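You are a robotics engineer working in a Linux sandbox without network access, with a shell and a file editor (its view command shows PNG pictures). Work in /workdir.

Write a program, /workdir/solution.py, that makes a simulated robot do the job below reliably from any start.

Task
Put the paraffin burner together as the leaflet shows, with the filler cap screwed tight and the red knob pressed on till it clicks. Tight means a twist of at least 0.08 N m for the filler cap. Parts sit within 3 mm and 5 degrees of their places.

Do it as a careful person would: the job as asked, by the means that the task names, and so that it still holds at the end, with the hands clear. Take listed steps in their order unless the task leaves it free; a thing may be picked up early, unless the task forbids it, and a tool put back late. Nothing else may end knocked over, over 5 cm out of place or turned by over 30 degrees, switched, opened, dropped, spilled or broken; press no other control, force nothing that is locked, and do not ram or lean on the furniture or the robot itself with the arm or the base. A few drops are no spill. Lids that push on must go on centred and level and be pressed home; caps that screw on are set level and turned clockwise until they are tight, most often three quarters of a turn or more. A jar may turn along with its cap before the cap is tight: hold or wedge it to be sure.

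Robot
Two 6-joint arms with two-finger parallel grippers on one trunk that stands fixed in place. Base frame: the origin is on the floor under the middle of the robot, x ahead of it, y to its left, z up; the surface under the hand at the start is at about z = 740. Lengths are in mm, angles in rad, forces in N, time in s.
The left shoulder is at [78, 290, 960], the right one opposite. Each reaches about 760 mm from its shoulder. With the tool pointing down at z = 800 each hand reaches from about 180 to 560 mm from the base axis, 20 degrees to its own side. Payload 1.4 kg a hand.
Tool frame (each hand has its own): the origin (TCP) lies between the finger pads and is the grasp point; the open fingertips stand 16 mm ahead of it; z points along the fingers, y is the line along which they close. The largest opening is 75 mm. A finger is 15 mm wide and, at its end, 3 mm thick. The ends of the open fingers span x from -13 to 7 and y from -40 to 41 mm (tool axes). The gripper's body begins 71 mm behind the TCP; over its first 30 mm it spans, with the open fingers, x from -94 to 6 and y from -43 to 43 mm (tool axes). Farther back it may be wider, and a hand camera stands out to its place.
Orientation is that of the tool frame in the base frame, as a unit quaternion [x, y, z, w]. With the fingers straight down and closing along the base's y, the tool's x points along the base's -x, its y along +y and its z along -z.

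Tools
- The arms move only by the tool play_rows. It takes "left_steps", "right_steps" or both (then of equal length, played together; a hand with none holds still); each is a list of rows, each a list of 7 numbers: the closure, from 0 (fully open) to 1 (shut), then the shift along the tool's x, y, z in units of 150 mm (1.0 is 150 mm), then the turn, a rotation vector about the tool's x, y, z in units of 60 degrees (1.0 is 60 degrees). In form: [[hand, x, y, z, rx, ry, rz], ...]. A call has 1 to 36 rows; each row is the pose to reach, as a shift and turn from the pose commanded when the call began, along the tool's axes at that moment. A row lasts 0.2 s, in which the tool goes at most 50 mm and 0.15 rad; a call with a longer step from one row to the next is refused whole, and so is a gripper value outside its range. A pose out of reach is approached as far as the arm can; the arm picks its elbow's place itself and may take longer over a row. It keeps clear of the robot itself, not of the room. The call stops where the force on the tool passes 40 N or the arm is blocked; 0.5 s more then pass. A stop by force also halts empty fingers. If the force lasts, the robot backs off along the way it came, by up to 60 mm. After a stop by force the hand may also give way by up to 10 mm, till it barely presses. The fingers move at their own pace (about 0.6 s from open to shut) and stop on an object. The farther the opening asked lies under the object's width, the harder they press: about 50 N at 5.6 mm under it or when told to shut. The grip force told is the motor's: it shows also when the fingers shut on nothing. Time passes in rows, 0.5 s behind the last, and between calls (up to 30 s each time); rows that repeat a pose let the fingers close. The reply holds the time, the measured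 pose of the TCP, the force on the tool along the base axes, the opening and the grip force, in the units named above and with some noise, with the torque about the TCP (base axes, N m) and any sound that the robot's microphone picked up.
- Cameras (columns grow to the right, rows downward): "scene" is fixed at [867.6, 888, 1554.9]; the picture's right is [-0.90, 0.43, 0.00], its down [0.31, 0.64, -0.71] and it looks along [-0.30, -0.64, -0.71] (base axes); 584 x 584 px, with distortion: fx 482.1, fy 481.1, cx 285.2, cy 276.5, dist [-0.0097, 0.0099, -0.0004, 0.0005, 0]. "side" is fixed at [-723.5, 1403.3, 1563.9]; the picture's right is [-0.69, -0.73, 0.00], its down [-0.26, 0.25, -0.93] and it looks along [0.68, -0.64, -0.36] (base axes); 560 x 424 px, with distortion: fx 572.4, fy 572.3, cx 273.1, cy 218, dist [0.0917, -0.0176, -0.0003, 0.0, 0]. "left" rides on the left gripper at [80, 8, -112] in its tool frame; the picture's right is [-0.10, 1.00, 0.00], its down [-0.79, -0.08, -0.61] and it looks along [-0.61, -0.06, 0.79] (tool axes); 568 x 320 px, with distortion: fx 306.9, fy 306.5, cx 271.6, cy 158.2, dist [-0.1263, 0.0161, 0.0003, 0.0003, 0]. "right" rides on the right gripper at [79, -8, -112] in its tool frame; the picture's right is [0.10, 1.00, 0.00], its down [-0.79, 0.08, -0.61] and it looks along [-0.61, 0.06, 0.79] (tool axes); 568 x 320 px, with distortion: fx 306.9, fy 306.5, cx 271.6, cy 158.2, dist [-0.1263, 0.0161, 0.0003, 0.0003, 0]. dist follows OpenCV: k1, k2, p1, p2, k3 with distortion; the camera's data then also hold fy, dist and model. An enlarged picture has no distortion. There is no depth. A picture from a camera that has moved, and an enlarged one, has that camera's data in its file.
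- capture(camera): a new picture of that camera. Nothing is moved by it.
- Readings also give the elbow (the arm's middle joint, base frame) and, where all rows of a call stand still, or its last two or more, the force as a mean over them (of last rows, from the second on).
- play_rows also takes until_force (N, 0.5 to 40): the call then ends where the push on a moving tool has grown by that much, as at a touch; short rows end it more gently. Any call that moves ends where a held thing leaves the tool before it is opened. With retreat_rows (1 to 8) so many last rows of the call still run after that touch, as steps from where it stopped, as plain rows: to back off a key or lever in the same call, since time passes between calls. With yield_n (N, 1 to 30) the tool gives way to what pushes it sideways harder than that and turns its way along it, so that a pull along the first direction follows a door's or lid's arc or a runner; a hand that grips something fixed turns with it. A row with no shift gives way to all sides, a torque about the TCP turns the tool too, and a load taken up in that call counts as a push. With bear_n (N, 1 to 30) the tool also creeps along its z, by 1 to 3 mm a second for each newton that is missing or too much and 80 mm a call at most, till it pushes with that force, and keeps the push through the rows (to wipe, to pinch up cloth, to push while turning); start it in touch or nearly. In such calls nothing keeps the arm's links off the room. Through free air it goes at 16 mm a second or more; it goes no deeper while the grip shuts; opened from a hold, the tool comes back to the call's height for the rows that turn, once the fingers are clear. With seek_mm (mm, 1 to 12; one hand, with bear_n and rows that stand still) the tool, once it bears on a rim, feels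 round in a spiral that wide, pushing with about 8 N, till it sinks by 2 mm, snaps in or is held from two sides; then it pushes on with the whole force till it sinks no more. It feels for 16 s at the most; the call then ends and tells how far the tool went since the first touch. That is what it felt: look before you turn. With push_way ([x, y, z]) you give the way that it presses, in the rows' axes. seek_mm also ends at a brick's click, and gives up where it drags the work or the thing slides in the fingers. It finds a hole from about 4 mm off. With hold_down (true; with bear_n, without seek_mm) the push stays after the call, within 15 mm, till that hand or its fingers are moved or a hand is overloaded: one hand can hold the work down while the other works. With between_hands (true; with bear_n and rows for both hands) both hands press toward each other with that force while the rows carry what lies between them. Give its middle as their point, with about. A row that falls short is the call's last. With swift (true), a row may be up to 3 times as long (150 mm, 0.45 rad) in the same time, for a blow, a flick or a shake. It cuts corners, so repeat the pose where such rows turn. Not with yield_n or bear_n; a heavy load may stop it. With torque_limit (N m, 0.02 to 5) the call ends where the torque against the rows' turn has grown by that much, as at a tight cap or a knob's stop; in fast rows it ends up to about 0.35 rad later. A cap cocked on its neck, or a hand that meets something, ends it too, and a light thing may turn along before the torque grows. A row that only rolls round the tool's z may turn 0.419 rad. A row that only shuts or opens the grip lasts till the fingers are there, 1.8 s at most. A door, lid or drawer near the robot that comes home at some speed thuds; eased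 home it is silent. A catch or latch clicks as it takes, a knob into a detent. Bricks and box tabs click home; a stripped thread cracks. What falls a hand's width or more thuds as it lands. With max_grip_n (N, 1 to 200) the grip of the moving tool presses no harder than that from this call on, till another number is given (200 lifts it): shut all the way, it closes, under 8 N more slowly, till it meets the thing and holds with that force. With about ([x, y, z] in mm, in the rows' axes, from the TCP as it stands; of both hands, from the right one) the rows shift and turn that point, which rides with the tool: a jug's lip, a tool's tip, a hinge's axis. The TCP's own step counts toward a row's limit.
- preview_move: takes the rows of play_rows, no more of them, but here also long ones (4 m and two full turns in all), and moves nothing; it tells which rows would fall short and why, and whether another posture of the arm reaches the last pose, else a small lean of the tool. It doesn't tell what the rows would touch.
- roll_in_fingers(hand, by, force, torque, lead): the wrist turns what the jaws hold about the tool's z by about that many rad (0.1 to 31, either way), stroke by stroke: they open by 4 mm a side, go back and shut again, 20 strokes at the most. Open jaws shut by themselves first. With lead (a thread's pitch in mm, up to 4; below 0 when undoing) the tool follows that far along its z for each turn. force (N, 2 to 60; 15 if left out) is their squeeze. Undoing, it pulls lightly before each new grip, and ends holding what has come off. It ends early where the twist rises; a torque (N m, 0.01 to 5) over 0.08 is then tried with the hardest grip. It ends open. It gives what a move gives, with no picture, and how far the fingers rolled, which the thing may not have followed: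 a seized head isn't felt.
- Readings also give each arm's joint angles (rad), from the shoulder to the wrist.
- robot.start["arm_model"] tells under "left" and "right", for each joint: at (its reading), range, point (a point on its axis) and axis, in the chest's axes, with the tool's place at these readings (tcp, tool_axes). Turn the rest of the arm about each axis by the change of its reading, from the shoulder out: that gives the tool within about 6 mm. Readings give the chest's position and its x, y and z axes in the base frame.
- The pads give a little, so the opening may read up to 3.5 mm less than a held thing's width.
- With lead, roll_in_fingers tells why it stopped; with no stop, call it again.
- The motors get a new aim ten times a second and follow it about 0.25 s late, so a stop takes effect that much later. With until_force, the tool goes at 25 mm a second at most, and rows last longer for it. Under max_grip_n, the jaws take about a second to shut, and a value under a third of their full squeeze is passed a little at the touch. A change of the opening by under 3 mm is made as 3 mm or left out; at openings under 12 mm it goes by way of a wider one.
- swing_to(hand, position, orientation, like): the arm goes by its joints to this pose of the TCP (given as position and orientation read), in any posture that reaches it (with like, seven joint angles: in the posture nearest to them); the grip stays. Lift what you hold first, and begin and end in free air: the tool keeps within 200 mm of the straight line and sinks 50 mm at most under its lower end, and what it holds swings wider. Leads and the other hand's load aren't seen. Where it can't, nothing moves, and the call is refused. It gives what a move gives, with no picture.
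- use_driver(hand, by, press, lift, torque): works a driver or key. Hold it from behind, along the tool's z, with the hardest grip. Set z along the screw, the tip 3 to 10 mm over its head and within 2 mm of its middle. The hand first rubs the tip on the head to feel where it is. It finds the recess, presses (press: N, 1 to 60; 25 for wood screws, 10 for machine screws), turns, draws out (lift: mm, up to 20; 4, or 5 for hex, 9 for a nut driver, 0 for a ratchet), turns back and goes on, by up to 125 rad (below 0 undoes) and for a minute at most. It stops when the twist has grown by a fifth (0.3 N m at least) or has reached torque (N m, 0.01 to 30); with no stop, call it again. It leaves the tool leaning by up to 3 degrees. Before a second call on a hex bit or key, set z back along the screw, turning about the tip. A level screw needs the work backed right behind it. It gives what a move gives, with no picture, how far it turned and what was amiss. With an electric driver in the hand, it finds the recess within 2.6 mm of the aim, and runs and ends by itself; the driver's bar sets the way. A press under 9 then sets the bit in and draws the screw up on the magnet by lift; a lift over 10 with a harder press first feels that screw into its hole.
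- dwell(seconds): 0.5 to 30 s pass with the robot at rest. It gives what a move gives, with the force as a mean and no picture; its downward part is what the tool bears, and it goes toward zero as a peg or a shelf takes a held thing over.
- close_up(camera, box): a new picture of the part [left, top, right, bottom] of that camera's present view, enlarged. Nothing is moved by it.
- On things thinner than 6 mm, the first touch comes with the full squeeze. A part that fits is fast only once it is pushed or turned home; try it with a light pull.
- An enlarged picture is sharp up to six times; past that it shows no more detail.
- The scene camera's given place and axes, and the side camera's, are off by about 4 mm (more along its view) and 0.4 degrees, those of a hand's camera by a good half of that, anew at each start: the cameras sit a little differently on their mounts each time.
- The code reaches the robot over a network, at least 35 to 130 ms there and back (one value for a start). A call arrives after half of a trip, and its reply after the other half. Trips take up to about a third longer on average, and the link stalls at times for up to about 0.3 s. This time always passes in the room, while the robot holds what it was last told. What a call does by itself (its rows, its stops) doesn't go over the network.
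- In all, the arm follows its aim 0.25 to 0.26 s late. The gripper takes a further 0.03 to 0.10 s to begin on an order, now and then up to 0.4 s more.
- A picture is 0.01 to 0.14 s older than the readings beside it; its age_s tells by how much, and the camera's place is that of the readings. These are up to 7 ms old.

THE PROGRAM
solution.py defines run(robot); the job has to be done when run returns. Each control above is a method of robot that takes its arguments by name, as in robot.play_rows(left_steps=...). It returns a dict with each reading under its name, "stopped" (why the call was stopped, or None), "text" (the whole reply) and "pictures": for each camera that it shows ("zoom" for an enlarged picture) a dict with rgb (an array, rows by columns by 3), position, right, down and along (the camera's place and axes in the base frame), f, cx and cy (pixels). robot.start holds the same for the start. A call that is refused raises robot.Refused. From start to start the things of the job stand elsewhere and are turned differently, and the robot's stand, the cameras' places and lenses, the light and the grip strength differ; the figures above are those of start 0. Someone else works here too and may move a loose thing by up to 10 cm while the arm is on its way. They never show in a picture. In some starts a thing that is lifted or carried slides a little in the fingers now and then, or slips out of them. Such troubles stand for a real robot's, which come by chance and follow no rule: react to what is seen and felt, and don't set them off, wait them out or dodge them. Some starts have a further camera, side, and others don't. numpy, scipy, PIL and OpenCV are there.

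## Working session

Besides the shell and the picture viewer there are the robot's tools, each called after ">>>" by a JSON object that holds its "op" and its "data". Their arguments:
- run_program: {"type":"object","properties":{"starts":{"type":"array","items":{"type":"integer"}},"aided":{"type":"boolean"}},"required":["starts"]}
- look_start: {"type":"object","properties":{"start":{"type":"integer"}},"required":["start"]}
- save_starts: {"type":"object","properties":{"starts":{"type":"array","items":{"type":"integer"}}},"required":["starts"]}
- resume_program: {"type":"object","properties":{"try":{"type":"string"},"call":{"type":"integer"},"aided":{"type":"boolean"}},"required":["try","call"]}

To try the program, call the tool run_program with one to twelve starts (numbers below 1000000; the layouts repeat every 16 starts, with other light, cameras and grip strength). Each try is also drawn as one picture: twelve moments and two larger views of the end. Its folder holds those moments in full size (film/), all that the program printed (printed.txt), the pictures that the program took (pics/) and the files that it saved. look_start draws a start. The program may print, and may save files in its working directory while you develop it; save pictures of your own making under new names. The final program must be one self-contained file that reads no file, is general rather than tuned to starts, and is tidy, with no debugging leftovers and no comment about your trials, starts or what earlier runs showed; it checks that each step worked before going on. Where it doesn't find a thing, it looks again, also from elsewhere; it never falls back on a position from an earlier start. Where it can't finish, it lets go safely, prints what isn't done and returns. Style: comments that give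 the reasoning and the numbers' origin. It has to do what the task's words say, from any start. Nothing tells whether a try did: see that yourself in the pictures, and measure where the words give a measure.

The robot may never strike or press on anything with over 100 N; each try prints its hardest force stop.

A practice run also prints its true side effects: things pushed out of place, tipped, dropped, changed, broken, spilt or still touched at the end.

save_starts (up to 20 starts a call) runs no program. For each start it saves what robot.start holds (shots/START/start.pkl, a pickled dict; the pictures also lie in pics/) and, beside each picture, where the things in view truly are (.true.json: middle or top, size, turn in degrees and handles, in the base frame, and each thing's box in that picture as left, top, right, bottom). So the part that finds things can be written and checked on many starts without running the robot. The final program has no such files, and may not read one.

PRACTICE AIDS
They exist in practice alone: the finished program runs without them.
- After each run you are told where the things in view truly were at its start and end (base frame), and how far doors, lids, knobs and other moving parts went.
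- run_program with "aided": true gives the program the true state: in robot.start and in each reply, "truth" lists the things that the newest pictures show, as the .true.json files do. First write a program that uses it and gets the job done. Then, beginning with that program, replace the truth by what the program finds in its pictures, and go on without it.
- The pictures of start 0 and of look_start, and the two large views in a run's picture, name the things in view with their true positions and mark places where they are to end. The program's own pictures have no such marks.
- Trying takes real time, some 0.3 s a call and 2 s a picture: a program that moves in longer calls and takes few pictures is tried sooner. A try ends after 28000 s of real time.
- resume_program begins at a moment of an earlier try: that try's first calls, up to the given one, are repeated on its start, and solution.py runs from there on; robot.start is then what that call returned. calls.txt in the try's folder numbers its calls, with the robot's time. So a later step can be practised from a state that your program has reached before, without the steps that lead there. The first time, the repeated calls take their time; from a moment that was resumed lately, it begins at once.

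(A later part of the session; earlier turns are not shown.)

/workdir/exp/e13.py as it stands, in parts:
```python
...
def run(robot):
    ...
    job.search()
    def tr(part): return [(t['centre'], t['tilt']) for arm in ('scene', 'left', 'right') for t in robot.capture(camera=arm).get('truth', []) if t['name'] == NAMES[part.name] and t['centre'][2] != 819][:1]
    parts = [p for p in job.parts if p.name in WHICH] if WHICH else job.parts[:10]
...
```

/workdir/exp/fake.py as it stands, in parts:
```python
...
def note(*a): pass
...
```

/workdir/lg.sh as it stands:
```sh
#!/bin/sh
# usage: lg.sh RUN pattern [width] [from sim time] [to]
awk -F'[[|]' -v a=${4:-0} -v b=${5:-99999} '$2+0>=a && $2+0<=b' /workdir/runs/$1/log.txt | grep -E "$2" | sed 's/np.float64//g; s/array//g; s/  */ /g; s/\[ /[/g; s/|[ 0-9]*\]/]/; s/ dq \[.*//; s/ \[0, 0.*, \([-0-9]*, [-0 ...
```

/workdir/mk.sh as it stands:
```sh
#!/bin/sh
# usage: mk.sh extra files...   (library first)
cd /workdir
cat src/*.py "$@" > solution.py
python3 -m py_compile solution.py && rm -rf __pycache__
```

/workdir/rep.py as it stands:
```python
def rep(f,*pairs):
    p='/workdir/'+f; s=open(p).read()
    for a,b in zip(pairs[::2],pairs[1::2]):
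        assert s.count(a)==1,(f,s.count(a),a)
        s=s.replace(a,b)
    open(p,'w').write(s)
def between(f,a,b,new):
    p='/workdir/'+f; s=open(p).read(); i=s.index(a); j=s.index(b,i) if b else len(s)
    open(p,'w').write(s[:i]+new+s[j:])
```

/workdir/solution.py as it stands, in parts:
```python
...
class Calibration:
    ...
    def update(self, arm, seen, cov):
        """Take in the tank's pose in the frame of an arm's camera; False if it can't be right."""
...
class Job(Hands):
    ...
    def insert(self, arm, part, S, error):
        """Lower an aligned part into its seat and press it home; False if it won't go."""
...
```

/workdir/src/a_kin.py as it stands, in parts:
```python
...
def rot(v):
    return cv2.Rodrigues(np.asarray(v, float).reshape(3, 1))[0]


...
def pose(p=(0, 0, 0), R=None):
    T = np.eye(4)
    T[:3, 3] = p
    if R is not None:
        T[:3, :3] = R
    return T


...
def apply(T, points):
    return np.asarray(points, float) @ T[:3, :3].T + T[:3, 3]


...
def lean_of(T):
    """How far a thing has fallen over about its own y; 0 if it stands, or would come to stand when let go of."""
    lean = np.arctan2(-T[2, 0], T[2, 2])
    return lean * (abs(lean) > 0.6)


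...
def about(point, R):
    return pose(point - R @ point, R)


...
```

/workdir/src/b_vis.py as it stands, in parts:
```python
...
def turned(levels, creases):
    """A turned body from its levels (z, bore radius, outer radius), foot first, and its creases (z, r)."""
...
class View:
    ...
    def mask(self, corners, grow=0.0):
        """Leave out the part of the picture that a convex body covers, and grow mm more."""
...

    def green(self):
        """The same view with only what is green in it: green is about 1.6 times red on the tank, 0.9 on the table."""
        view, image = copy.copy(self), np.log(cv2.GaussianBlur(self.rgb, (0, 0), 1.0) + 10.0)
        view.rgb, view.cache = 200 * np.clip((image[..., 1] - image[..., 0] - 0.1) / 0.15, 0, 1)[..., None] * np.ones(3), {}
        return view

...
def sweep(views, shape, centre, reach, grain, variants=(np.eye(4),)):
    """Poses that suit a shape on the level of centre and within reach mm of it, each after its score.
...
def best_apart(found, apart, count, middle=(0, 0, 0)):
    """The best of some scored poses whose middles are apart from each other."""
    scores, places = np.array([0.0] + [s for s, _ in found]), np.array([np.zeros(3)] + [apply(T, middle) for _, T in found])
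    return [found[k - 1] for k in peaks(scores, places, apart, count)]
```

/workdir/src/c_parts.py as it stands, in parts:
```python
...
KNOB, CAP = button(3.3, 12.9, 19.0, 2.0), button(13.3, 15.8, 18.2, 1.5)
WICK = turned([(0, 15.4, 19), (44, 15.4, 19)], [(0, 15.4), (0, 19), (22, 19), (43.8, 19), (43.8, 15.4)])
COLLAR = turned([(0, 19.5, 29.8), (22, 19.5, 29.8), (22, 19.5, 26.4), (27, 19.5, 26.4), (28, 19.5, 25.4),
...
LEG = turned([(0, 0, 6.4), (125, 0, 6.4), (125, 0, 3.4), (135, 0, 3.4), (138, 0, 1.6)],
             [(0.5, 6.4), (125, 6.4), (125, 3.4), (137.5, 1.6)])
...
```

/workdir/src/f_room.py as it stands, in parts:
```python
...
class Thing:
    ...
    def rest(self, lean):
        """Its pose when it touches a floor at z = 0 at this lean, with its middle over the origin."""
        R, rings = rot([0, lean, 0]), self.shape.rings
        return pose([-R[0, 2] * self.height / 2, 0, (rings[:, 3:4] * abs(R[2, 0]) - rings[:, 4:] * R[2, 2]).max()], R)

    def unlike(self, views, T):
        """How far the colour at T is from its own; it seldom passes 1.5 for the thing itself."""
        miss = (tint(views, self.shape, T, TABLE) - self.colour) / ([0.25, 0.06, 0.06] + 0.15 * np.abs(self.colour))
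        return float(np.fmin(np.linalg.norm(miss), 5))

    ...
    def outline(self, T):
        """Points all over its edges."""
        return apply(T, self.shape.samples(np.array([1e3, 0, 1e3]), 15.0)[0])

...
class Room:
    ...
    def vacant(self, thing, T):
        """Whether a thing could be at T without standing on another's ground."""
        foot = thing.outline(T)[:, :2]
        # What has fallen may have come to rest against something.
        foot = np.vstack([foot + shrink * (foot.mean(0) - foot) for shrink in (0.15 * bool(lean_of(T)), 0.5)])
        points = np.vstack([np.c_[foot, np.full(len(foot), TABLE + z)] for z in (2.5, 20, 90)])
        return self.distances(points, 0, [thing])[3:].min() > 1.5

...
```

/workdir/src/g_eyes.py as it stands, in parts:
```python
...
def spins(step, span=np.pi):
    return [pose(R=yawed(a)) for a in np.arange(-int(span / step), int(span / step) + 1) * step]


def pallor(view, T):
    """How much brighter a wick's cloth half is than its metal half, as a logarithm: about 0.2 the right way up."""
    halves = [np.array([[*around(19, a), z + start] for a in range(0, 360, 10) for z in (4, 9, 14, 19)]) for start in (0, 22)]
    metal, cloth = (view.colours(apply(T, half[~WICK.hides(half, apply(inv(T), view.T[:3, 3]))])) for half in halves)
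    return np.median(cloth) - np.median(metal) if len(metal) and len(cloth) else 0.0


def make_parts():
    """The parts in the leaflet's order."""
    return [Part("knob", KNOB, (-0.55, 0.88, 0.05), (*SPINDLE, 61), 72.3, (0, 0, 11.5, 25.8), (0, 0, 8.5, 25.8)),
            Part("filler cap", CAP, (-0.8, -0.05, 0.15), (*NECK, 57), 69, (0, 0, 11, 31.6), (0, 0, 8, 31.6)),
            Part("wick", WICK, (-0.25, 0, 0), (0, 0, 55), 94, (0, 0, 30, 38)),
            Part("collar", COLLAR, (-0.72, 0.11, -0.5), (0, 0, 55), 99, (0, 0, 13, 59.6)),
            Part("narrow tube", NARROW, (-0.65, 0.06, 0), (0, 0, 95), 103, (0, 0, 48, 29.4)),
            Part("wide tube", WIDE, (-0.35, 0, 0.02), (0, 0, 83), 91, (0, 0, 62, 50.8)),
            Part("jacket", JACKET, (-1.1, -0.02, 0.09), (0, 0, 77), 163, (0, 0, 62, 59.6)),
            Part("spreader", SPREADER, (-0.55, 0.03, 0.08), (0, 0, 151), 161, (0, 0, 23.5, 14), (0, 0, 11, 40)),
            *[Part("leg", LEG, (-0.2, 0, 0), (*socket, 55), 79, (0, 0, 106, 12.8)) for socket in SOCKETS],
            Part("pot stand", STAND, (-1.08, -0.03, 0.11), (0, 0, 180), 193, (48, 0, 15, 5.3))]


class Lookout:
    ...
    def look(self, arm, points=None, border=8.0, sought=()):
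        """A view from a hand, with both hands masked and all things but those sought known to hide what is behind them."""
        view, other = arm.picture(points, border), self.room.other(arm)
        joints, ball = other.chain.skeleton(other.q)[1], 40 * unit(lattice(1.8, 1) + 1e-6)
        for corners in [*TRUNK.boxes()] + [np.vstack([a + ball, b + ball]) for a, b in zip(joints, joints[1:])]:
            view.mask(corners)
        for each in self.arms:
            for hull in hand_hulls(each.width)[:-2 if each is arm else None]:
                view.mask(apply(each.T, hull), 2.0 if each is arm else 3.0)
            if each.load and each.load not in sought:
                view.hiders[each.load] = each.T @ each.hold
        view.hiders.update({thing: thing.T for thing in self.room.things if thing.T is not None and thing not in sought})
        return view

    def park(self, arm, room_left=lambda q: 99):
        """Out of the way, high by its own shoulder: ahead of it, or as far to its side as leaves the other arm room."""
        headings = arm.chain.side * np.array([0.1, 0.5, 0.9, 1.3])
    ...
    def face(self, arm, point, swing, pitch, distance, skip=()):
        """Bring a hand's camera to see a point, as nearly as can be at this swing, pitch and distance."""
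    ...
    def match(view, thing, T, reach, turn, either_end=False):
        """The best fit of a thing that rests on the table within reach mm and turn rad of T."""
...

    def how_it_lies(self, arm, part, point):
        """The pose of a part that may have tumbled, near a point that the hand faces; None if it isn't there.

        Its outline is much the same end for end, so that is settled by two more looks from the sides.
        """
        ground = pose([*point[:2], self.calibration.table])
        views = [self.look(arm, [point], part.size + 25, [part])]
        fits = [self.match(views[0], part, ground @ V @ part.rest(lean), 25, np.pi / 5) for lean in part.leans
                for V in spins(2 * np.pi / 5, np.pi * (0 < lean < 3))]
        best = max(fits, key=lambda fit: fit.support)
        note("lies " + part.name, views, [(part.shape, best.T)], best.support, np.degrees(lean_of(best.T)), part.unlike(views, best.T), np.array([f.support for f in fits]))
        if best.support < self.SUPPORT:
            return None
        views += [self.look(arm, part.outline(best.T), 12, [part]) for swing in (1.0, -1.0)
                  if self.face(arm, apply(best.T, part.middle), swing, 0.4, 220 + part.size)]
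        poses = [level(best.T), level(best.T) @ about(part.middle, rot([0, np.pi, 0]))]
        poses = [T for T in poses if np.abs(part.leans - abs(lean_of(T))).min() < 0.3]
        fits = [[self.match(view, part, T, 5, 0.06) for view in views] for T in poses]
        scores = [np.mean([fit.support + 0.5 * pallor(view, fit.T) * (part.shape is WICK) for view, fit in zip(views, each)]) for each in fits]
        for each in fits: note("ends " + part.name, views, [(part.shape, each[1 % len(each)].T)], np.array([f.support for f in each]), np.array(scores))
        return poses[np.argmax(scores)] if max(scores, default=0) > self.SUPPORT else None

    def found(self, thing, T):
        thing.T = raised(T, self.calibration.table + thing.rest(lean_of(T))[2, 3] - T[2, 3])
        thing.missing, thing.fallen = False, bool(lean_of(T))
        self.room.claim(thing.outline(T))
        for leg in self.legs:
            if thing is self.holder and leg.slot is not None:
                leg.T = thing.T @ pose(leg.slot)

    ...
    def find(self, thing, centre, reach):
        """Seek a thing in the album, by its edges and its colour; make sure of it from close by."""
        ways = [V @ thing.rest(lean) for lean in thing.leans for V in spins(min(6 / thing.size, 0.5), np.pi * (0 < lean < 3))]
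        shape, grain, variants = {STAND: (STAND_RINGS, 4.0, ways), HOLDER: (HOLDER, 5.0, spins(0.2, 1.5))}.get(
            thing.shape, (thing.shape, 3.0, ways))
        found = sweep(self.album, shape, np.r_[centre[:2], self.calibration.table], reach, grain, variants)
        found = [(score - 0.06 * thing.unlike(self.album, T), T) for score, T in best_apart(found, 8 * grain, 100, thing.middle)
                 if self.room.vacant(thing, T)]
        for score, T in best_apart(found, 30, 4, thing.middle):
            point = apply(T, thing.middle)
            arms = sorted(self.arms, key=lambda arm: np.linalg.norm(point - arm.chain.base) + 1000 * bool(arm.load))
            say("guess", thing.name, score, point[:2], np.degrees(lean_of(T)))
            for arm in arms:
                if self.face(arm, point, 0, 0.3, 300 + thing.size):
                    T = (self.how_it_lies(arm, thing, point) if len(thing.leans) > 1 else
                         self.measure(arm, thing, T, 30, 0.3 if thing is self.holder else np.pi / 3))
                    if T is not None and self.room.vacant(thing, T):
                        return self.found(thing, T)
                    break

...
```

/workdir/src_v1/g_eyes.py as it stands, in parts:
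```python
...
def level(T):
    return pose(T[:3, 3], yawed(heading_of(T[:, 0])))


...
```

```bash
cd /workdir && cat src/d_cal.py src/e_arm.py
```

```text
# ---------------------------------------------------------------- calibration

class Calibration:
    """What the readings don't know, by least squares over sightings of the tank from the hands.

    Unknowns: sixteen errors of each arm (see Arm.posture, footing and mount), the table's z, and x, y and turn of the
    tank for each place where it has stood.
    """
    PLAY = np.radians([0.16, 0.04, 0.04, 0.06, 0.06, 0.06])      # the gears' play, new at every pose
    # The task's figures: some mm and 2 to 6 degrees at the hand (mostly the wrist's), 0.2 degrees at the camera.
    ARM_DOUBT = np.r_[np.radians([0.8] * 3 + [3.0] * 3), [12] * 3, 0.012, np.radians([0.4] * 3 + [0.25] * 3)]
    SURPRISE = 30.0       # a cost that six degrees of freedom all but never reach by chance

    def __init__(self):
        self.x = np.r_[np.zeros(32), TABLE]
        self.sightings, self.places, self.cost = [], [], 0.0      # places: which one each sighting shows; -1 if false

    @property
    def table(self):
        return self.x[32]

    def tank(self, place=None, x=None):
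        x = self.x if x is None else x
        at = 33 + 3 * (max(self.places) if place is None else place)
        return pose(x[[at, at + 1, 32]], yawed(x[at + 2]))

    def count(self, arm):
        return sum(s[0] is arm and place >= 0 for s, place in zip(self.sightings, self.places))

    def linearise(self):
        """For each sighting: the tank's pose by it, how that changes with the arms' errors, and its weight."""
        out = []
        for arm, readings, seen, cov in self.sightings:
            P, J = arm.camera(readings) @ seen, np.zeros((6, 32))
            J[:, arm.slots] = np.transpose([twist_between(P, arm.camera(readings, step) @ seen) / step.max()
                                            for step in np.diag(self.ARM_DOUBT / 20)])
            play = J[:, arm.slots][:, :6] * self.PLAY
            out.append((P, J, np.linalg.inv(play @ play.T + cov / 4 + spread(0.5, 0.05, 0.05))))
        return out

    def solve(self, linear, places):
        """Cost and unknowns if the sightings show these places."""
        x = np.r_[self.x[:33], np.zeros(3 * max(places) + 3)]
        expected = np.r_[np.zeros(32), TABLE, np.zeros(len(x) - 33)]
        prior = np.r_[self.ARM_DOUBT, self.ARM_DOUBT, 3.0, np.full(len(x) - 33, 1e6)] ** -2.0
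        used = [(*terms, place) for terms, place in zip(linear, places) if place >= 0]
        for P, _, _, place in used:
            x[33 + 3 * place:36 + 3 * place] = P[0, 3], P[1, 3], heading_of(P[:, 0])
        H, g, cost = np.diag(prior), prior * (expected - x), prior @ (expected - x) ** 2
        for P, by_arms, W, place in used:
            miss, J = twist_between(P, self.tank(place, x)), np.c_[by_arms, np.zeros((6, len(x) - 32))]
            J[:3, [33 + 3 * place, 34 + 3 * place, 32]], J[3:, 35 + 3 * place] = -P[:3, :3].T, -P[2, :3]
            H, g, cost = H + J.T @ W @ J, g + J.T @ W @ miss, cost + miss @ W @ miss
        step = np.linalg.solve(H, g)
        return cost - step @ g + self.SURPRISE * (0.6 * max(places) + places.count(-1)), x + step

    def update(self, arm, seen, cov):
        """Take in the tank's pose in the frame of an arm's camera; False if it can't be right."""
        self.sightings.append((arm, arm.readings, seen, cov))
        linear, places = self.linearise(), self.places + [max(self.places + [0])]
        if self.solve(linear, places)[0] > self.cost + 0.5 * self.SURPRISE:
            # The tank may have been moved before one of the last sightings, or one of them may be false.
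            choices = [places]
            for k in range(len(places))[-8:]:
                choices.append(places[:k] + [max(places[:k] + [-1]) + 1] * (len(places) - k))
                choices.append(places[:k] + [-1] + places[k + 1:])
            places = min((c for c in choices if max(c) >= 0), key=lambda choice: self.solve(linear, choice)[0])
        self.places, self.x = places, self.solve(linear, places)[1]
        self.cost, self.x = self.solve(self.linearise(), places)
        return places[-1] >= 0


# ---------------------------------------------------------------- the arms

# A finger's cross sections (z, far x, near x, thickness) in the tool's frame, as pictures of it show them.
FINGER = np.array([(16, -3, 5, 3), (0, -13, 6, 5), (-20, -27, 6, 13), (-45, -55, 6, 25), (-57, -70, 6, 27)])
OPEN = 75.0
# The edges of the open fingers that the hand's own camera sees, from their tips back.
JAWS = Shape(lines=[np.r_[a, b] * [1, side, 1, 1, side, 1] for side in (1, -1) for edge in (
    [(-10.8, 37.5, 8), (-25, 37.5, -12), (-32.6, 37.5, -25)], [(6.4, 38, 14.5), (6.4, 39.5, 14.5)],
    [(7.4, 40.2, 13), (7.4, 41.3, 0), (7.4, 45.2, -15), (7.4, 51.2, -30), (7.4, 61, -54)]) for a, b in zip(edge, edge[1:])])
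STRAIGHT = FOREARM_BEND + 0.16    # the elbow's angle at which, for all one knows, it may be read as straight
BENT = 0.95       # with the elbow straighter than this (rad) the hand's scatter and the calibration's errors grow
STIFFNESS = np.array([80.0, 80, 80, 10, 10, 10])      # N m per rad: the joints' give against the force readings


def hand_hulls(width):
    """Corners of the convex pieces of fingers, body, wrist and camera, in the tool's frame."""
    sections = np.vstack([FINGER, (-71, -94, 6, 29)])
    hulls = [[(x, side * (width / 2 + y), z) for z, x0, x1, t in sections[k:k + 2] for x in (x0, x1) for y in (0, t)]
             for side in (1, -1) for k in range(len(FINGER))]
    rest = block((-94, -66, -90), (6, 66, -68)) + block((-80, -36, -205), (-8, 36, -90)) + block((-8, -27, -140), (107, 27, -102))
    return np.vstack([hulls, rest.boxes()])


def hand_balls(width):
    """Balls (x, y, z, radius) in the tool's frame that cover fingers, body, wrist and camera."""
    balls = []
    for z in (15, 8, 0, -9, -18, -27, -36, -45, -57):
        x0, x1, t = (np.interp(-z, -FINGER[:, 0], FINGER[:, k]) for k in (1, 2, 3))
        for side in (1, -1):
            balls += [(x, side * (width / 2 + 1), z, 1) for x in np.linspace(x0 + 1, x1 - 1, int((x1 - x0) / 12) + 2)]
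            balls += [(x, side * (width / 2 + y * t - 1), z, 1) for x, y in ((x1 - 1, 1), ((x0 + x1) / 2, 0.7))]
    span = max(43, width / 2 + 27) - 8
    balls += [(x, y, -65, 8) for x in np.linspace(-86, -2, 7) for y in np.linspace(-span, span, 7)]
    balls += [(x, y, -88, 14) for x in (-80, -44, -8) for y in (-29, 0, 29)]
    balls += [(-HAND_OFFSET, 0, z, 36) for z in (-110, -140, -170)] + [(-80, 0, -110, 20)]
    balls += [(x, 0, -124, 14) for x in (0, 22, 44, 66)] + [(88, y, -121, 19) for y in (-8, 8)]
    return np.array(balls, float)


def zoom_box(lens, camera, points, border):
    """The box, in a camera's own pixels, that holds the points; six times is the most that shows more detail."""
    p = apply(inv(camera), points)
    depth = np.maximum(p[:, 2:], 30)
    xy = np.clip(p[:, :2] / depth, -1.3, 1.3)
    r2 = (xy ** 2).sum(1, keepdims=True)
    uv = xy * (1 + lens["dist"][0] * r2 + lens["dist"][1] * r2 ** 2) * lens["f"] + [lens["cx"], lens["cy"]]
    size = np.array(lens["rgb"].shape[1::-1], float)
    low = np.clip((uv - border * lens["f"] / depth).min(0), 0, size)
    high = np.clip((uv + border * lens["f"] / depth).max(0), 0, size)
    half = size / 2 * np.clip(((high - low) / size).max(), 1 / 6, 1)
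    centre = np.clip((low + high) / 2, half, size - half)
    return np.r_[centre - half, centre + half].tolist()


class Arm:
    """One arm, addressed in calibrated poses of the TCP. q stands for true joint angles, readings for the motors' own."""

    def __init__(self, robot, name, calibration):
        self.robot, self.name, self.calibration = robot, name, calibration
        self.chain = Chain(1 if name == "left" else -1)
        self.slots = slice(0, 16) if name == "left" else slice(16, 32)
        self.clicked = False
        self.read(robot.start)
        # The camera sits up to 7 mm from its given place; the open fingers in its picture show where.
        self.lens = robot.start["pictures"][name]
        view = View(self.lens)
        self.given_mount = view.T = inv(self.chain.tool(self.readings)) @ view.T
        self.seat = inv(locate([view], JAWS, np.eye(4), 12, spread(5, 0.01, 0.01)).T) @ view.T
        self.command = self.chain.tool(self.readings)     # rows count from the commanded pose, so it is kept track of
        self.in_step, self.stop = False, None
        self.opening, self.trim = OPEN, np.zeros(6)       # trim: what the joints gave to the load when last settled
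        self.load, self.hold = None, np.eye(4)            # the thing in the fingers and its pose in the tool's frame

    def read(self, reply):
        # The position is given more finely than the joint angles are.
        angles = np.delete(reply[self.name + "_joint angles"], 2)
        finer = self.chain.joints(pose(reply[self.name + "_position"], self.chain.tool(angles)[:3, :3]))
        self.readings = angles if finer is None or np.abs(finer - angles).max() > 0.005 else finer
        self.width = reply[self.name + "_width"]
        self.force = np.array(reply[self.name + "_contact_force"])
        self.reply, self.clicked = reply, self.clicked or "snap" in reply["text"] or "click" in reply["text"]

    def errors(self, change=0.0):
        return self.calibration.x[self.slots] + change

    def posture(self, readings, change=0.0):
        """The true joint angles: each has its offset, and together they shift the hand, by about 0.125 rad each at most."""
        errors, (T, points, axes) = self.errors(change), self.chain.frames(readings)
        shift = np.linalg.solve(np.c_[np.cross(axes, T[:3, 3] - points), axes].T, np.r_[errors[6:9], 0, 0, 0])
        return readings + errors[:6] + shift / max(np.abs(shift).max() / (0.125 + errors[9]), 1)

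    def footing(self, change=0.0):
        """The slight tilt of the whole arm about its base."""
        return about(self.chain.base, rot(self.errors(change)[10:13]))

    def mount(self, change=0.0):
        """The camera's pose in the tool's frame; the fingers don't show a turn about themselves."""
        return pose(R=rot(self.errors(change)[13:])) @ self.seat

    def camera(self, readings, change=0.0):
        return self.footing(change) @ self.chain.tool(self.posture(readings, change)) @ self.mount(change)

    @property
    def q(self):
        return self.posture(self.readings)

    @property
    def T(self):
        return self.footing() @ self.chain.tool(self.q)

    @property
    def lag(self):
        return self.chain.joints(self.command) - self.readings

    def joints(self, T):
        q = self.chain.joints(inv(self.footing()) @ T)
        if q is None or q[2] < STRAIGHT:
            raise Trouble("the %s hand can't reach %s" % (self.name, T[:3, 3].round()))
        return q

    def readings_at(self, q, rounds=4):
        readings = q
        for _ in range(rounds):
            readings = readings + q - self.posture(readings)
        return readings

    def margin(self, T):
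        """Least distance (rad) to a joint's stop, as it is and as it is read, or to the straight elbow; negative out of reach."""
        q = self.chain.joints(inv(self.footing()) @ T)
        if q is None:
            return -1.0
        both = np.array([q, self.readings_at(q, 1)])
        return min((both - LIMITS[:, 0]).min(), (LIMITS[:, 1] - both).min(), (q[2] - STRAIGHT) / 2)

    def bearing(self, point):
        return heading_of(point[:2] - self.chain.base[:2])

    def balls(self, qs, local):
        """For each posture, the balls that ride with the tool and those of forearm and wrist, in the base frame."""
        out, footing = [], self.footing()
        for q in qs:
            T, (_, elbow, wrist, hand, motor) = self.chain.skeleton(q)
            points = np.vstack([apply(T, local[:, :3]), motor, elbow, (elbow + wrist) / 2, (elbow + 3 * wrist) / 4, wrist, hand])
            out.append(np.c_[apply(footing, points), np.r_[local[:, 3], 40, 60, 60, 55, 50, 45]])
        return np.array(out)

    def body(self, width=None):
        """Balls round the hand and what it carries, in the tool's frame."""
        balls = hand_balls(self.width if width is None else width)
        return np.vstack([balls, self.load.balls(self.hold)]) if self.load else balls

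    def bulk(self, q):
        """A few large balls round this arm, for the other one to keep clear of."""
        local = [(0, 0, 0, 45), (-15, 30, -45, 45), (-15, -30, -45, 45), (-60, 25, -70, 50), (-60, -25, -70, 50),
                 (-44, 0, -140, 45), (25, 0, -122, 30), (85, 0, -121, 30)]
        if self.load:
            local.append((*apply(self.hold, self.load.middle), self.load.size))
        balls = self.balls([q], np.array(local, float))[0]
        return np.vstack([balls, np.linspace([*self.chain.base, 60], balls[-5], 4, endpoint=False)])

    def play(self, commands, **options):
        """Run through commanded poses; tells whether the last one was got to."""
        closure = float(np.clip(1 - self.opening / OPEN, 0, 1))
        for first in range(0, len(commands), 36):
            batch = commands[first:first + 36]
            rows = [[closure] + (twist_between(self.command, T) / np.repeat([150, np.pi / 3], 3)).tolist() for T in batch]
            self.read(self.robot.play_rows(**{self.name + "_steps": rows}, **options))
            self.command = batch[-1]
            self.stop = self.reply["stopped"] or ("out of reach" if "out of reach" in self.reply["text"] else None)
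            if self.stop:
                self.command, self.in_step = self.chain.tool(self.q), False
                return False
        return True

    def steps(self, qs, stride, lag=0.0):
        """Commands along straight lines through postures, cut into rows of at most stride mm and 0.12 rad."""
        rows, A = [], self.command
        for q in qs:
            B = self.chain.tool(self.readings_at(q) + lag)
            d, w = B[:3, 3] - A[:3, 3], rotvec(A[:3, :3].T @ B[:3, :3])
            n = int(max(np.linalg.norm(d) / stride, np.linalg.norm(w) / 0.12)) + 1
            rows += [pose(A[:3, 3] + d * k / n, A[:3, :3] @ rot(w * k / n)) for k in range(1, n + 1)]
            A = B
        return rows

    def go(self, *poses, stride=12.0, lag=0.0):
        """Go through poses in straight lines; load and friction leave the joints behind, which lag can make up for."""
        return self.play(self.steps([self.joints(T) for T in poses], stride, lag))

    def settle(self, T, within):
        """Bring the tool to T, till the foot of its load (or the TCP) reads within so many mm of its place.

        Each joint sticks within 0.004 to 0.008 rad of its command. A dying sway about the foot frees them all, and they
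        come to rest in the middle of that band. Each try still scatters by half a mm, so the trim is the mean of all.
        """
        foot, lags = self.hold[:3, 3] if self.load else np.zeros(3), [self.trim]
        F = pose(apply(T, foot), yawed(self.bearing(T[:3, 3])))
        sway = [F @ pose(R=rot(around(0.02 * (1 - k / 12), 90 * k) @ [[1, 0, 0], [0, 0.6, 1]])) @ inv(F) @ T for k in range(13)]
        while len(lags) < 6 and self.go(*sway, lag=self.trim):
            lags.append(self.lag)
            self.trim, miss = np.mean(lags, 0), apply(self.T, foot) - apply(T, foot)
            say('      settle', miss, 'lag', self.lag * 1000)
            if np.hypot(*miss[:2]) < within and abs(miss[2]) < 1.5 + within:
                return

    def approach(self, T):
        """Come to rest near T, and learn the trim there."""
        self.trim = self.lag * bool(self.load)
        self.settle(T, np.inf)
        self.trim = self.lag

    def yielding(self, force):
        """How far the joints' commands must lie beyond them to press down with this force (N)."""
        T, points, axes = self.chain.frames(self.q)
        return -force * np.cross(axes, T[:3, 3] - points)[:, 2] / 1000 / STIFFNESS

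    def sync(self):
        """Name the present pose outright, in free air: after a stop the robot's command isn't known."""
        for _ in range(0 if self.in_step else 4):
            T = self.chain.tool(self.readings)
            try:
                self.read(self.robot.swing_to(hand=self.name, position=T[:3, 3].tolist(), like=np.insert(self.readings, 2, 0).tolist(),
                                              orientation=Rotation.from_matrix(T[:3, :3]).as_quat().tolist()))
            except self.robot.Refused:      # right at the limit of how near it may come to itself
                self.go(pose(10 * (UP + unit(T[:3, 3] - self.chain.base))) @ self.T)
            else:
                self.command, self.in_step = T, True
                return

    def fingers(self, opening, **options):
        self.opening = opening
        self.play([self.command] * 3, **options)

    def picture(self, points=None, border=8.0):
        """A view in the calibrated frame, enlarged to these points and border mm around them."""
        if points is None:
            view = View(self.robot.capture(camera=self.name)["pictures"][self.name])
        else:
            box = zoom_box(self.lens, self.camera(self.readings), points, border)
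            view = View(self.robot.close_up(camera=self.name, box=box)["pictures"]["zoom"])
        readings = self.chain.joints(view.T @ inv(self.given_mount))
        self.readings = self.readings if readings is None else readings
        view.T, view.arm, view.readings = self.camera(self.readings), self, self.readings
        return view
```

```bash
cd /workdir && cp -r src src_bak4 && python3 - <<'EOF'
from rep import *
rep('src/c_parts.py',
"WICK = turned([(0, 15.4, 19), (44, 15.4, 19)], [(0, 15.4), (0, 19), (22, 19), (43.8, 19), (43.8, 15.4)])",
"WICK = turned([(0, 16.6, 19), (1.2, 15.4, 19), (44, 15.4, 19)],\n              [(0, 16.6), (1.2, 15.4), (0, 19), (22, 19), (43.8, 19), (43.8, 15.4)])")
between('src/g_eyes.py', "def pallor(view, T):", "def make_parts():", "")
between('src/g_eyes.py', "    def how_it_lies(self, arm, part, point):", "    def found(self, thing, T):", '''    def how_it_lies(self, arm, part, point):
        """The pose of a part that may have tumbled, near a point that the hand faces; None if it isn't there.

        Its outline is much the same end for end, so that is settled by two more looks from the sides. A lying leg is
        little more than two straight lines, and any one edge makes up half of that.
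        """
        ground, least = pose([*point[:2], self.calibration.table]), 0.5 if part.shape is LEG else self.SUPPORT + 0.03
        views = [self.look(arm, [point], part.size + 25, [part])]
        fits = [self.match(views[0], part, ground @ V @ part.rest(lean), 25, np.pi / 5) for lean in part.leans
                for V in spins(2 * np.pi / 5, np.pi * (0 < lean < 3))]
        best = max(fits, key=lambda fit: fit.support * self.room.vacant(part, level(fit.T)))
        note("lies " + part.name, views, [(part.shape, best.T)], best.support, np.degrees(lean_of(best.T)), part.unlike(views, best.T), np.array([f.support for f in fits]), [f.count for f in fits])
        if best.support < least - 0.03:
            return None
        views += [self.look(arm, part.outline(best.T), 12, [part]) for swing in (1.0, -1.0)
                  if self.face(arm, apply(best.T, part.middle), swing, 0.4, 220 + part.size)]
        poses = [level(best.T), level(best.T) @ about(part.middle, rot([0, np.pi, 0]))]
        poses = [T for T in poses if np.abs(part.leans - abs(lean_of(T))).min() < 0.3]
        fits = [[self.match(view, part, T, 5, 0.06) for view in views] for T in poses]
        scores = [np.mean([fit.support for fit in each]) for each in fits]
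        for each in fits: note("ends " + part.name, views, [(part.shape, each[1 % len(each)].T)], np.array([f.support for f in each]), np.array(scores))
        return poses[np.argmax(scores)] if max(scores, default=0) > least else None

''')
EOF
cat exp/legsweep.py | head -60; cat exp/ends.py | head -40; ls runs | tail -20
```

```text
from ends import *
leg=make_parts()[8]; leg.lose(np.zeros(3))
for s,k in [(45,8),(45,9),(45,10),(46,9),(46,10),(47,8),(47,9),(47,10)][int(sys.argv[1])::2]:
    d=drops(s)[k]; true=[np.array(t['centre']) for t in d['truth'] if t['name']=='burner leg' and t['centre'][2]<815]; row=[]
    V=[unpack(v) for v in d['views']]; t0=time.time()
    for v in V:
        for th,P in v.hiders.items(): v.mask(th.outline(P),5)
    ways=[W@leg.rest(np.pi/2) for W in spins(6/69,1.6)]
    F=best_apart(sweep(V,LEG,np.r_[d['at'][:2],740],260,3,ways),24,100,leg.middle)
    aside=np.array([(0,13,0),(0,16,0),(0,20,0),(0,0,90)]); aside=np.vstack([aside,-aside])
    S=[(sc,scan(V,LEG,T,np.vstack([[0,0,0],aside])@T[:3,:3].T,3),leg.unlike(V,T),T) for sc,T in F]
    for fn in (lambda a,b,u:a-.06*u, lambda a,b,u:b[0]-b[1:].max(), lambda a,b,u:b[0]-.7*b[1:].max()-.02*u):
        f=best_apart([(1+fn(a,b,u),T) for a,b,u,T in S],60,8,leg.middle)
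        hit=[min(np.linalg.norm(apply(T,leg.middle)-c) for c in true)<30 for _,T in f]
        row.append(' '.join('%s%.2f'%('*'*int(h),sc-1) for (sc,T),h in list(zip(f,hit))[:5]))
    print(s,k,len(true),' | '.join(row),[tint(V,LEG,T,740) for (sc,T),h in zip(f,hit) if h][:1],flush=True)
from dr import *
import re
def notes(pat,runs='021_*'):
    for r in sorted(glob.glob('/workdir/runs/'+runs)):
        for l in open(r+'/log.txt'):
            m=re.search(r'#(\d+) '+pat,l)
            if m: yield r,pickle.load(open(r+'/n%03d.pkl'%int(m[1]),'rb'))
if __name__=='__main__':
  ims=[]
  for name in ('wick','narrow tube','wide tube','jacket'):
    L=list(notes('after '+name))
    for r,n in L[:5]:
        v=unpack(n['views'][0]); sh,T=n['items'][1]; sh=Shape(**sh); t=Thing('',sh)
        uv,z=v.project(apply(T,t.middle)); h=t.size*v.f[0]/z; sc=110/h
        im=(255*(v.rgb[:,:,::-1]/255.)**.7).astype(np.uint8)
        ims.append(cv2.warpAffine(im,np.array([[-sc,0,100+uv[0]*sc],[0,-sc,110+uv[1]*sc]]),(200,220),flags=cv2.INTER_CUBIC))
  grid(ims,5)
020_start67
020_start68
020_start74
020_start76
021_start112
021_start114
021_start116
021_start118
021_start119
021_start120
021_start122
021_start123
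022_start44
022_start45
022_start46
022_start47
023_start60
023_start61
023_start62
023_start63
```

```bash
cd /workdir && for r in 023_start60 023_start61 023_start62 023_start63; do echo $r; ./lg.sh $r "DROPPED|RESULT|FOUND|TROUBLE|LEFT" 150; done
```

```text
023_start60
[325] DROPPED knob [([402.0, 195.0, 753.0], 85)]
[408] FOUND (([412.85, 193.68, 753.31]), (86.37765293040655)) [([402.0, 195.0, 753.0], 85)]
[535] LEFT [([495.0, 315.0, 749.0], 0)]
[535] RESULT knob ok [([495.0, 315.0, 749.0], 0)]
[573] DROPPED filler cap [([432.0, 418.0, 749.0], 0)]
[649] FOUND (([441.93, 418.57, 748.93]), (-0.0)) [([432.0, 418.0, 749.0], 0)]
[649] RESULT filler cap ok [([432.0, 418.0, 749.0], 0)]
[685] DROPPED wick [([507.0, -334.0, 759.0], 90)]
[815] FOUND (([513.79, -338.6 , 758.86]), (-89.9252919251992)) [([507.0, -334.0, 759.0], 90)]
[815] TROUBLE wick no hand can bring the wick to its place [([507.0, -334.0, 759.0], 90)]
[815] RESULT wick FAILED [([507.0, -334.0, 759.0], 90)]
[859] DROPPED collar [([473.0, -51.0, 758.0], 0)]
[965] FOUND (([481.28, -53.16, 757.83]), (-0.0)) [([473.0, -51.0, 758.0], 0)]
[965] RESULT collar ok [([473.0, -51.0, 758.0], 0)]
[998] DROPPED narrow tube [([569.0, -226.0, 773.0], 0)]
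[1093] FOUND (([577.21, -229.89, 772.83]), (-0.0)) [([569.0, -226.0, 773.0], 0)]
[1093] RESULT narrow tube ok [([569.0, -226.0, 773.0], 0)]
[1146] DROPPED wide tube [([685.0, 356.0, 780.0], 0)]
[1210] FOUND (([696.91, 353.01, 780.03]), (-0.0)) [([685.0, 356.0, 780.0], 0)]
[1210] RESULT wide tube ok [([685.0, 356.0, 780.0], 0)]
[1245] DROPPED jacket [([600.0, -68.0, 780.0], 0)]
[1346] FOUND (([609.12, -70.76, 779.83]), (-0.0)) [([600.0, -68.0, 780.0], 0)]
[1346] RESULT jacket ok [([600.0, -68.0, 780.0], 0)]
[1393] DROPPED spreader [([423.0, 176.0, 754.0], 132)]
[1499] FOUND (([434.56, 174.03, 753.45]), (131.89200400482548)) [([423.0, 176.0, 754.0], 132)]
[1499] TROUBLE spreader no hand can bring the spreader to its place [([423.0, 176.0, 754.0], 132)]
[1499] RESULT spreader FAILED [([423.0, 176.0, 754.0], 132)]
[1542] DROPPED leg [([464.0, -193.0, 830.0], 23)]
[1669] FOUND (([170.34, -263.11, 746.27]), (90.04392864910874)) [([464.0, -193.0, 830.0], 23)]
[1669] TROUBLE leg no hand can bring the leg to its place [([464.0, -193.0, 830.0], 23)]
[1669] RESULT leg FAILED [([464.0, -193.0, 830.0], 23)]
[1688] RESULT leg ok [([464.0, -193.0, 830.0], 23)]
023_start61
[317] DROPPED knob [([447.0, 382.0, 753.0], 90)]
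[396] FOUND (([442.78, 383. , 752.88]), (90.07953203238485)) [([447.0, 382.0, 753.0], 90)]
[492] LEFT [([418.0, 311.0, 749.0], 0)]
[492] RESULT knob ok [([418.0, 311.0, 749.0], 0)]
[546] DROPPED filler cap [([455.0, 11.0, 749.0], 180)]
[638] FOUND (([448.37, 7.53, 749.08]), (179.96958093635934)) [([455.0, 11.0, 749.0], 180)]
[735] LEFT [([481.0, 369.0, 756.0], 90)]
[772] TROUBLE filler cap the filler cap isn't where it was [([481.0, 369.0, 756.0], 90)]
[845] FOUND (([479.36, 369.64, 755.83]), (89.59907385504908)) [([481.0, 369.0, 756.0], 90)]
[928] LEFT [([475.0, 373.0, 749.0], 0)]
[928] RESULT filler cap ok [([475.0, 373.0, 749.0], 0)]
[977] DROPPED wick [([577.0, -79.0, 762.0], 0)]
[1070] FOUND (([570.6 , -80.93, 761.97]), (-0.0)) [([577.0, -79.0, 762.0], 0)]
[1070] RESULT wick ok [([577.0, -79.0, 762.0], 0)]
[1114] DROPPED collar [([363.0, 43.0, 758.0], 0)]
[1225] FOUND (([357.25, 40. , 757.97]), (-0.0)) [([363.0, 43.0, 758.0], 0)]
[1225] RESULT collar ok [([363.0, 43.0, 758.0], 0)]
[1288] DROPPED narrow tube [([484.0, -30.0, 755.0], 90)]
[1380] FOUND (([477.78, -32.21, 754.81]), (-90.24531336437043)) [([484.0, -30.0, 755.0], 90)]
[1477] LEFT []
[1477] RESULT narrow tube ok []
[1514] DROPPED wide tube []
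[1618] FOUND (([342.54, 195.87, 780.17]), (-0.0)) []
[1618] RESULT wide tube ok []
[1652] DROPPED jacket []
[1768] FOUND (([254.29, -157.94, 779.97]), (-0.0)) []
[1768] RESULT jacket ok []
[1824] DROPPED spreader []
[1945] FOUND (([502.04, -60.03, 753.97]), (-0.0)) []
[1945] RESULT spreader ok []
[1984] DROPPED leg []
[2213] FOUND (([164.05, -100.22, 746.45]), (-89.9288392451068)) []
[2213] TROUBLE leg no hand can bring the leg to its place []
[2213] RESULT leg FAILED []
[2253] DROPPED leg []
[2355] FOUND (([760.35, -183.26, 746.5 ]), (89.89475696262299)) []
[2355] TROUBLE leg no hand can bring the leg to its place []
[2355] RESULT leg FAILED []
023_start62
[327] DROPPED knob [([284.0, 289.0, 749.0], 0)]
[416] FOUND (([284.93, 292.32, 749.88]), (-0.0)) [([284.0, 289.0, 749.0], 0)]
[416] RESULT knob ok [([284.0, 289.0, 749.0], 0)]
[456] DROPPED filler cap [([269.0, 150.0, 749.0], 180)]
[550] FOUND (([270.59, 151.5 , 749.49]), (179.96967108687122)) [([269.0, 150.0, 749.0], 180)]
[603] TROUBLE filler cap the filler cap isn't where it was [([260.0, 202.0, 749.0], 180)]
[698] FOUND (([261.52, 203.48, 749.48]), (179.9825735352801)) [([260.0, 202.0, 749.0], 180)]
[786] LEFT [([351.0, -140.0, 756.0], 90)]
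[896] LEFT [([297.0, 40.0, 749.0], 0)]
[896] RESULT filler cap ok [([297.0, 40.0, 749.0], 0)]
[945] DROPPED wick [([533.0, 74.0, 762.0], 0)]
[1041] FOUND (([535.25, 72.55, 762.38]), (0.0)) [([533.0, 74.0, 762.0], 0)]
[1041] RESULT wick ok [([533.0, 74.0, 762.0], 0)]
[1070] DROPPED collar [([255.0, -59.0, 758.0], 0)]
[1186] FOUND (([256.12, -58.23, 758.38]), (-0.0)) [([255.0, -59.0, 758.0], 0)]
[1186] RESULT collar ok [([255.0, -59.0, 758.0], 0)]
[1234] DROPPED narrow tube [([360.0, 173.0, 755.0], 90)]
[1332] FOUND (([362.34, 175.31, 755.41]), (89.42046407639599)) [([360.0, 173.0, 755.0], 90)]
[1414] LEFT [([412.0, 67.0, 755.0], 90)]
[1501] LEFT [([413.0, 6.0, 773.0], 180)]
[1501] RESULT narrow tube ok [([413.0, 6.0, 773.0], 180)]
[1535] DROPPED wide tube [([317.0, 222.0, 780.0], 0)]
[1641] FOUND (([318.02, 224.33, 780.58]), (-0.0)) [([317.0, 222.0, 780.0], 0)]
[1641] RESULT wide tube ok [([317.0, 222.0, 780.0], 0)]
[1678] DROPPED jacket [([707.0, -78.0, 780.0], 0)]
[1774] FOUND (([706.63, -79.15, 780.38]), (-0.0)) [([707.0, -78.0, 780.0], 0)]
[1774] RESULT jacket ok [([707.0, -78.0, 780.0], 0)]
[1817] DROPPED spreader [([405.0, -233.0, 757.0], 45)]
[1914] FOUND (([399.85, -235.11, 757.37]), (45.09012661286107)) [([405.0, -233.0, 757.0], 45)]
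[2043] LEFT [([438.0, 454.0, 754.0], 0)]
[2043] RESULT spreader ok [([438.0, 454.0, 754.0], 0)]
[2088] DROPPED leg [([683.0, -112.0, 747.0], 90)]
[2219] FOUND (([166.92, -228.6 , 746.79]), (89.9888770757276)) [([683.0, -112.0, 747.0], 90)]
[2219] TROUBLE leg no hand can bring the leg to its place [([683.0, -112.0, 747.0], 90)]
[2219] RESULT leg FAILED [([683.0, -112.0, 747.0], 90)]
[2264] DROPPED leg [([682.0, -112.0, 747.0], 90)]
[2377] FOUND (([688.56, -212.71, 746.9 ]), (90.12129479207353)) [([682.0, -112.0, 747.0], 90)]
[2377] TROUBLE leg no hand can bring the leg to its place [([682.0, -112.0, 747.0], 90)]
[2377] RESULT leg FAILED [([682.0, -112.0, 747.0], 90)]
023_start63
[341] DROPPED knob [([288.0, -62.0, 749.0], 0)]
[426] FOUND (([292.88, -65.98, 749.72]), (-0.0)) [([288.0, -62.0, 749.0], 0)]
[426] RESULT knob ok [([288.0, -62.0, 749.0], 0)]
[458] DROPPED filler cap [([405.0, 388.0, 749.0], 0)]
[540] FOUND (([412.56, 389.69, 749.32]), (-0.0)) [([405.0, 388.0, 749.0], 0)]
[540] RESULT filler cap ok [([405.0, 388.0, 749.0], 0)]
[588] DROPPED wick [([287.0, -24.0, 762.0], 180)]
[686] FOUND (([293.78, -25.87, 762.22]), (-0.0)) [([287.0, -24.0, 762.0], 180)]
[686] RESULT wick ok [([287.0, -24.0, 762.0], 180)]
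[738] DROPPED collar [([306.0, -227.0, 758.0], 0)]
[847] FOUND (([310.96, -228.77, 758.22]), (-0.0)) [([306.0, -227.0, 758.0], 0)]
[847] RESULT collar ok [([306.0, -227.0, 758.0], 0)]
[895] DROPPED narrow tube [([351.0, 66.0, 755.0], 90)]
[989] FOUND (([357.58, 68.4 , 755.09]), (90.30047999376976)) [([351.0, 66.0, 755.0], 90)]
[1062] LEFT []
[1062] RESULT narrow tube ok []
[1118] DROPPED wide tube []
[1220] FOUND (([389.28, -19.85, 765.92]), (89.56673903573063)) []
[1304] LEFT []
[1304] RESULT wide tube ok []
[1346] DROPPED jacket []
[1436] FOUND (([705.69, -26.93, 780.22]), (-0.0)) []
[1436] RESULT jacket ok []
[1477] DROPPED spreader []
[1583] FOUND (([350.25, -152.34, 754.22]), (-0.0)) []
[1583] RESULT spreader ok []
[1622] DROPPED leg []
[1778] FOUND (([563.47, -467.44, 746.68]), (90.06808336434119)) []
[1778] TROUBLE leg no hand can bring the leg to its place []
[1778] RESULT leg FAILED []
[1826] DROPPED leg []
[2192] FOUND (([645.66, 919.2 , 747.41]), (89.3395345366888)) []
[2192] TROUBLE leg no hand can bring the leg to its place []
[2192] RESULT leg FAILED []
```

```bash
cd /workdir && python3 - <<'EOF'
from rep import *
rep('src/b_vis.py', '''    def green(self):''', '''    def blank(self):
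        """Leave out all known things, also where they are the background."""
        for thing, P in self.hiders.items():
            self.mask(thing.outline(P), 5.0)

    def green(self):''')
rep('src/g_eyes.py', '''        view.hiders.update({thing: thing.T for thing in self.room.things if thing.T is not None and thing not in sought})
        return view
''', '''        view.hiders.update({thing: thing.T for thing in self.room.things if thing.T is not None and thing not in sought})
        if len(sought) == 1 and sought[0] in self.legs and sought[0].missing:
            view.blank()      # any straight edge could pass for a lying leg's
        return view
''',
'''        found = sweep(self.album, shape, np.r_[centre[:2], self.calibration.table], reach, grain, variants)
''', '''        for view in self.album if thing in self.legs else ():
            view.blank()
        found = sweep(self.album, shape, np.r_[centre[:2], self.calibration.table], reach, grain, variants)
''',
"for score, T in best_apart(found, 30, 4, thing.middle):", "for score, T in best_apart(found, *((60, 7) if thing in self.legs else (30, 4)), thing.middle):")
EOF
sed -i "s/^WHICH = .*/WHICH = ['leg']/" exp/e13.py
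python3 - <<'EOF'
import sys; sys.path.insert(0,'/workdir')
from rep import *
rep('exp/e13.py', "and t['centre'][2] != 819][:1]", "and t['centre'][2] != 819][:3]", "[(t['centre'], t['tilt']) for arm in ('scene', 'left', 'right')", "[(t['centre'], t['tilt']) for arm in ('scene',)")
EOF
./mk.sh exp/e13.py exp/dbg.py; grep -n "^def run" solution.py
```

```text
2032:def run(robot):
2043:def run(robot):
2143:def run(robot):
```

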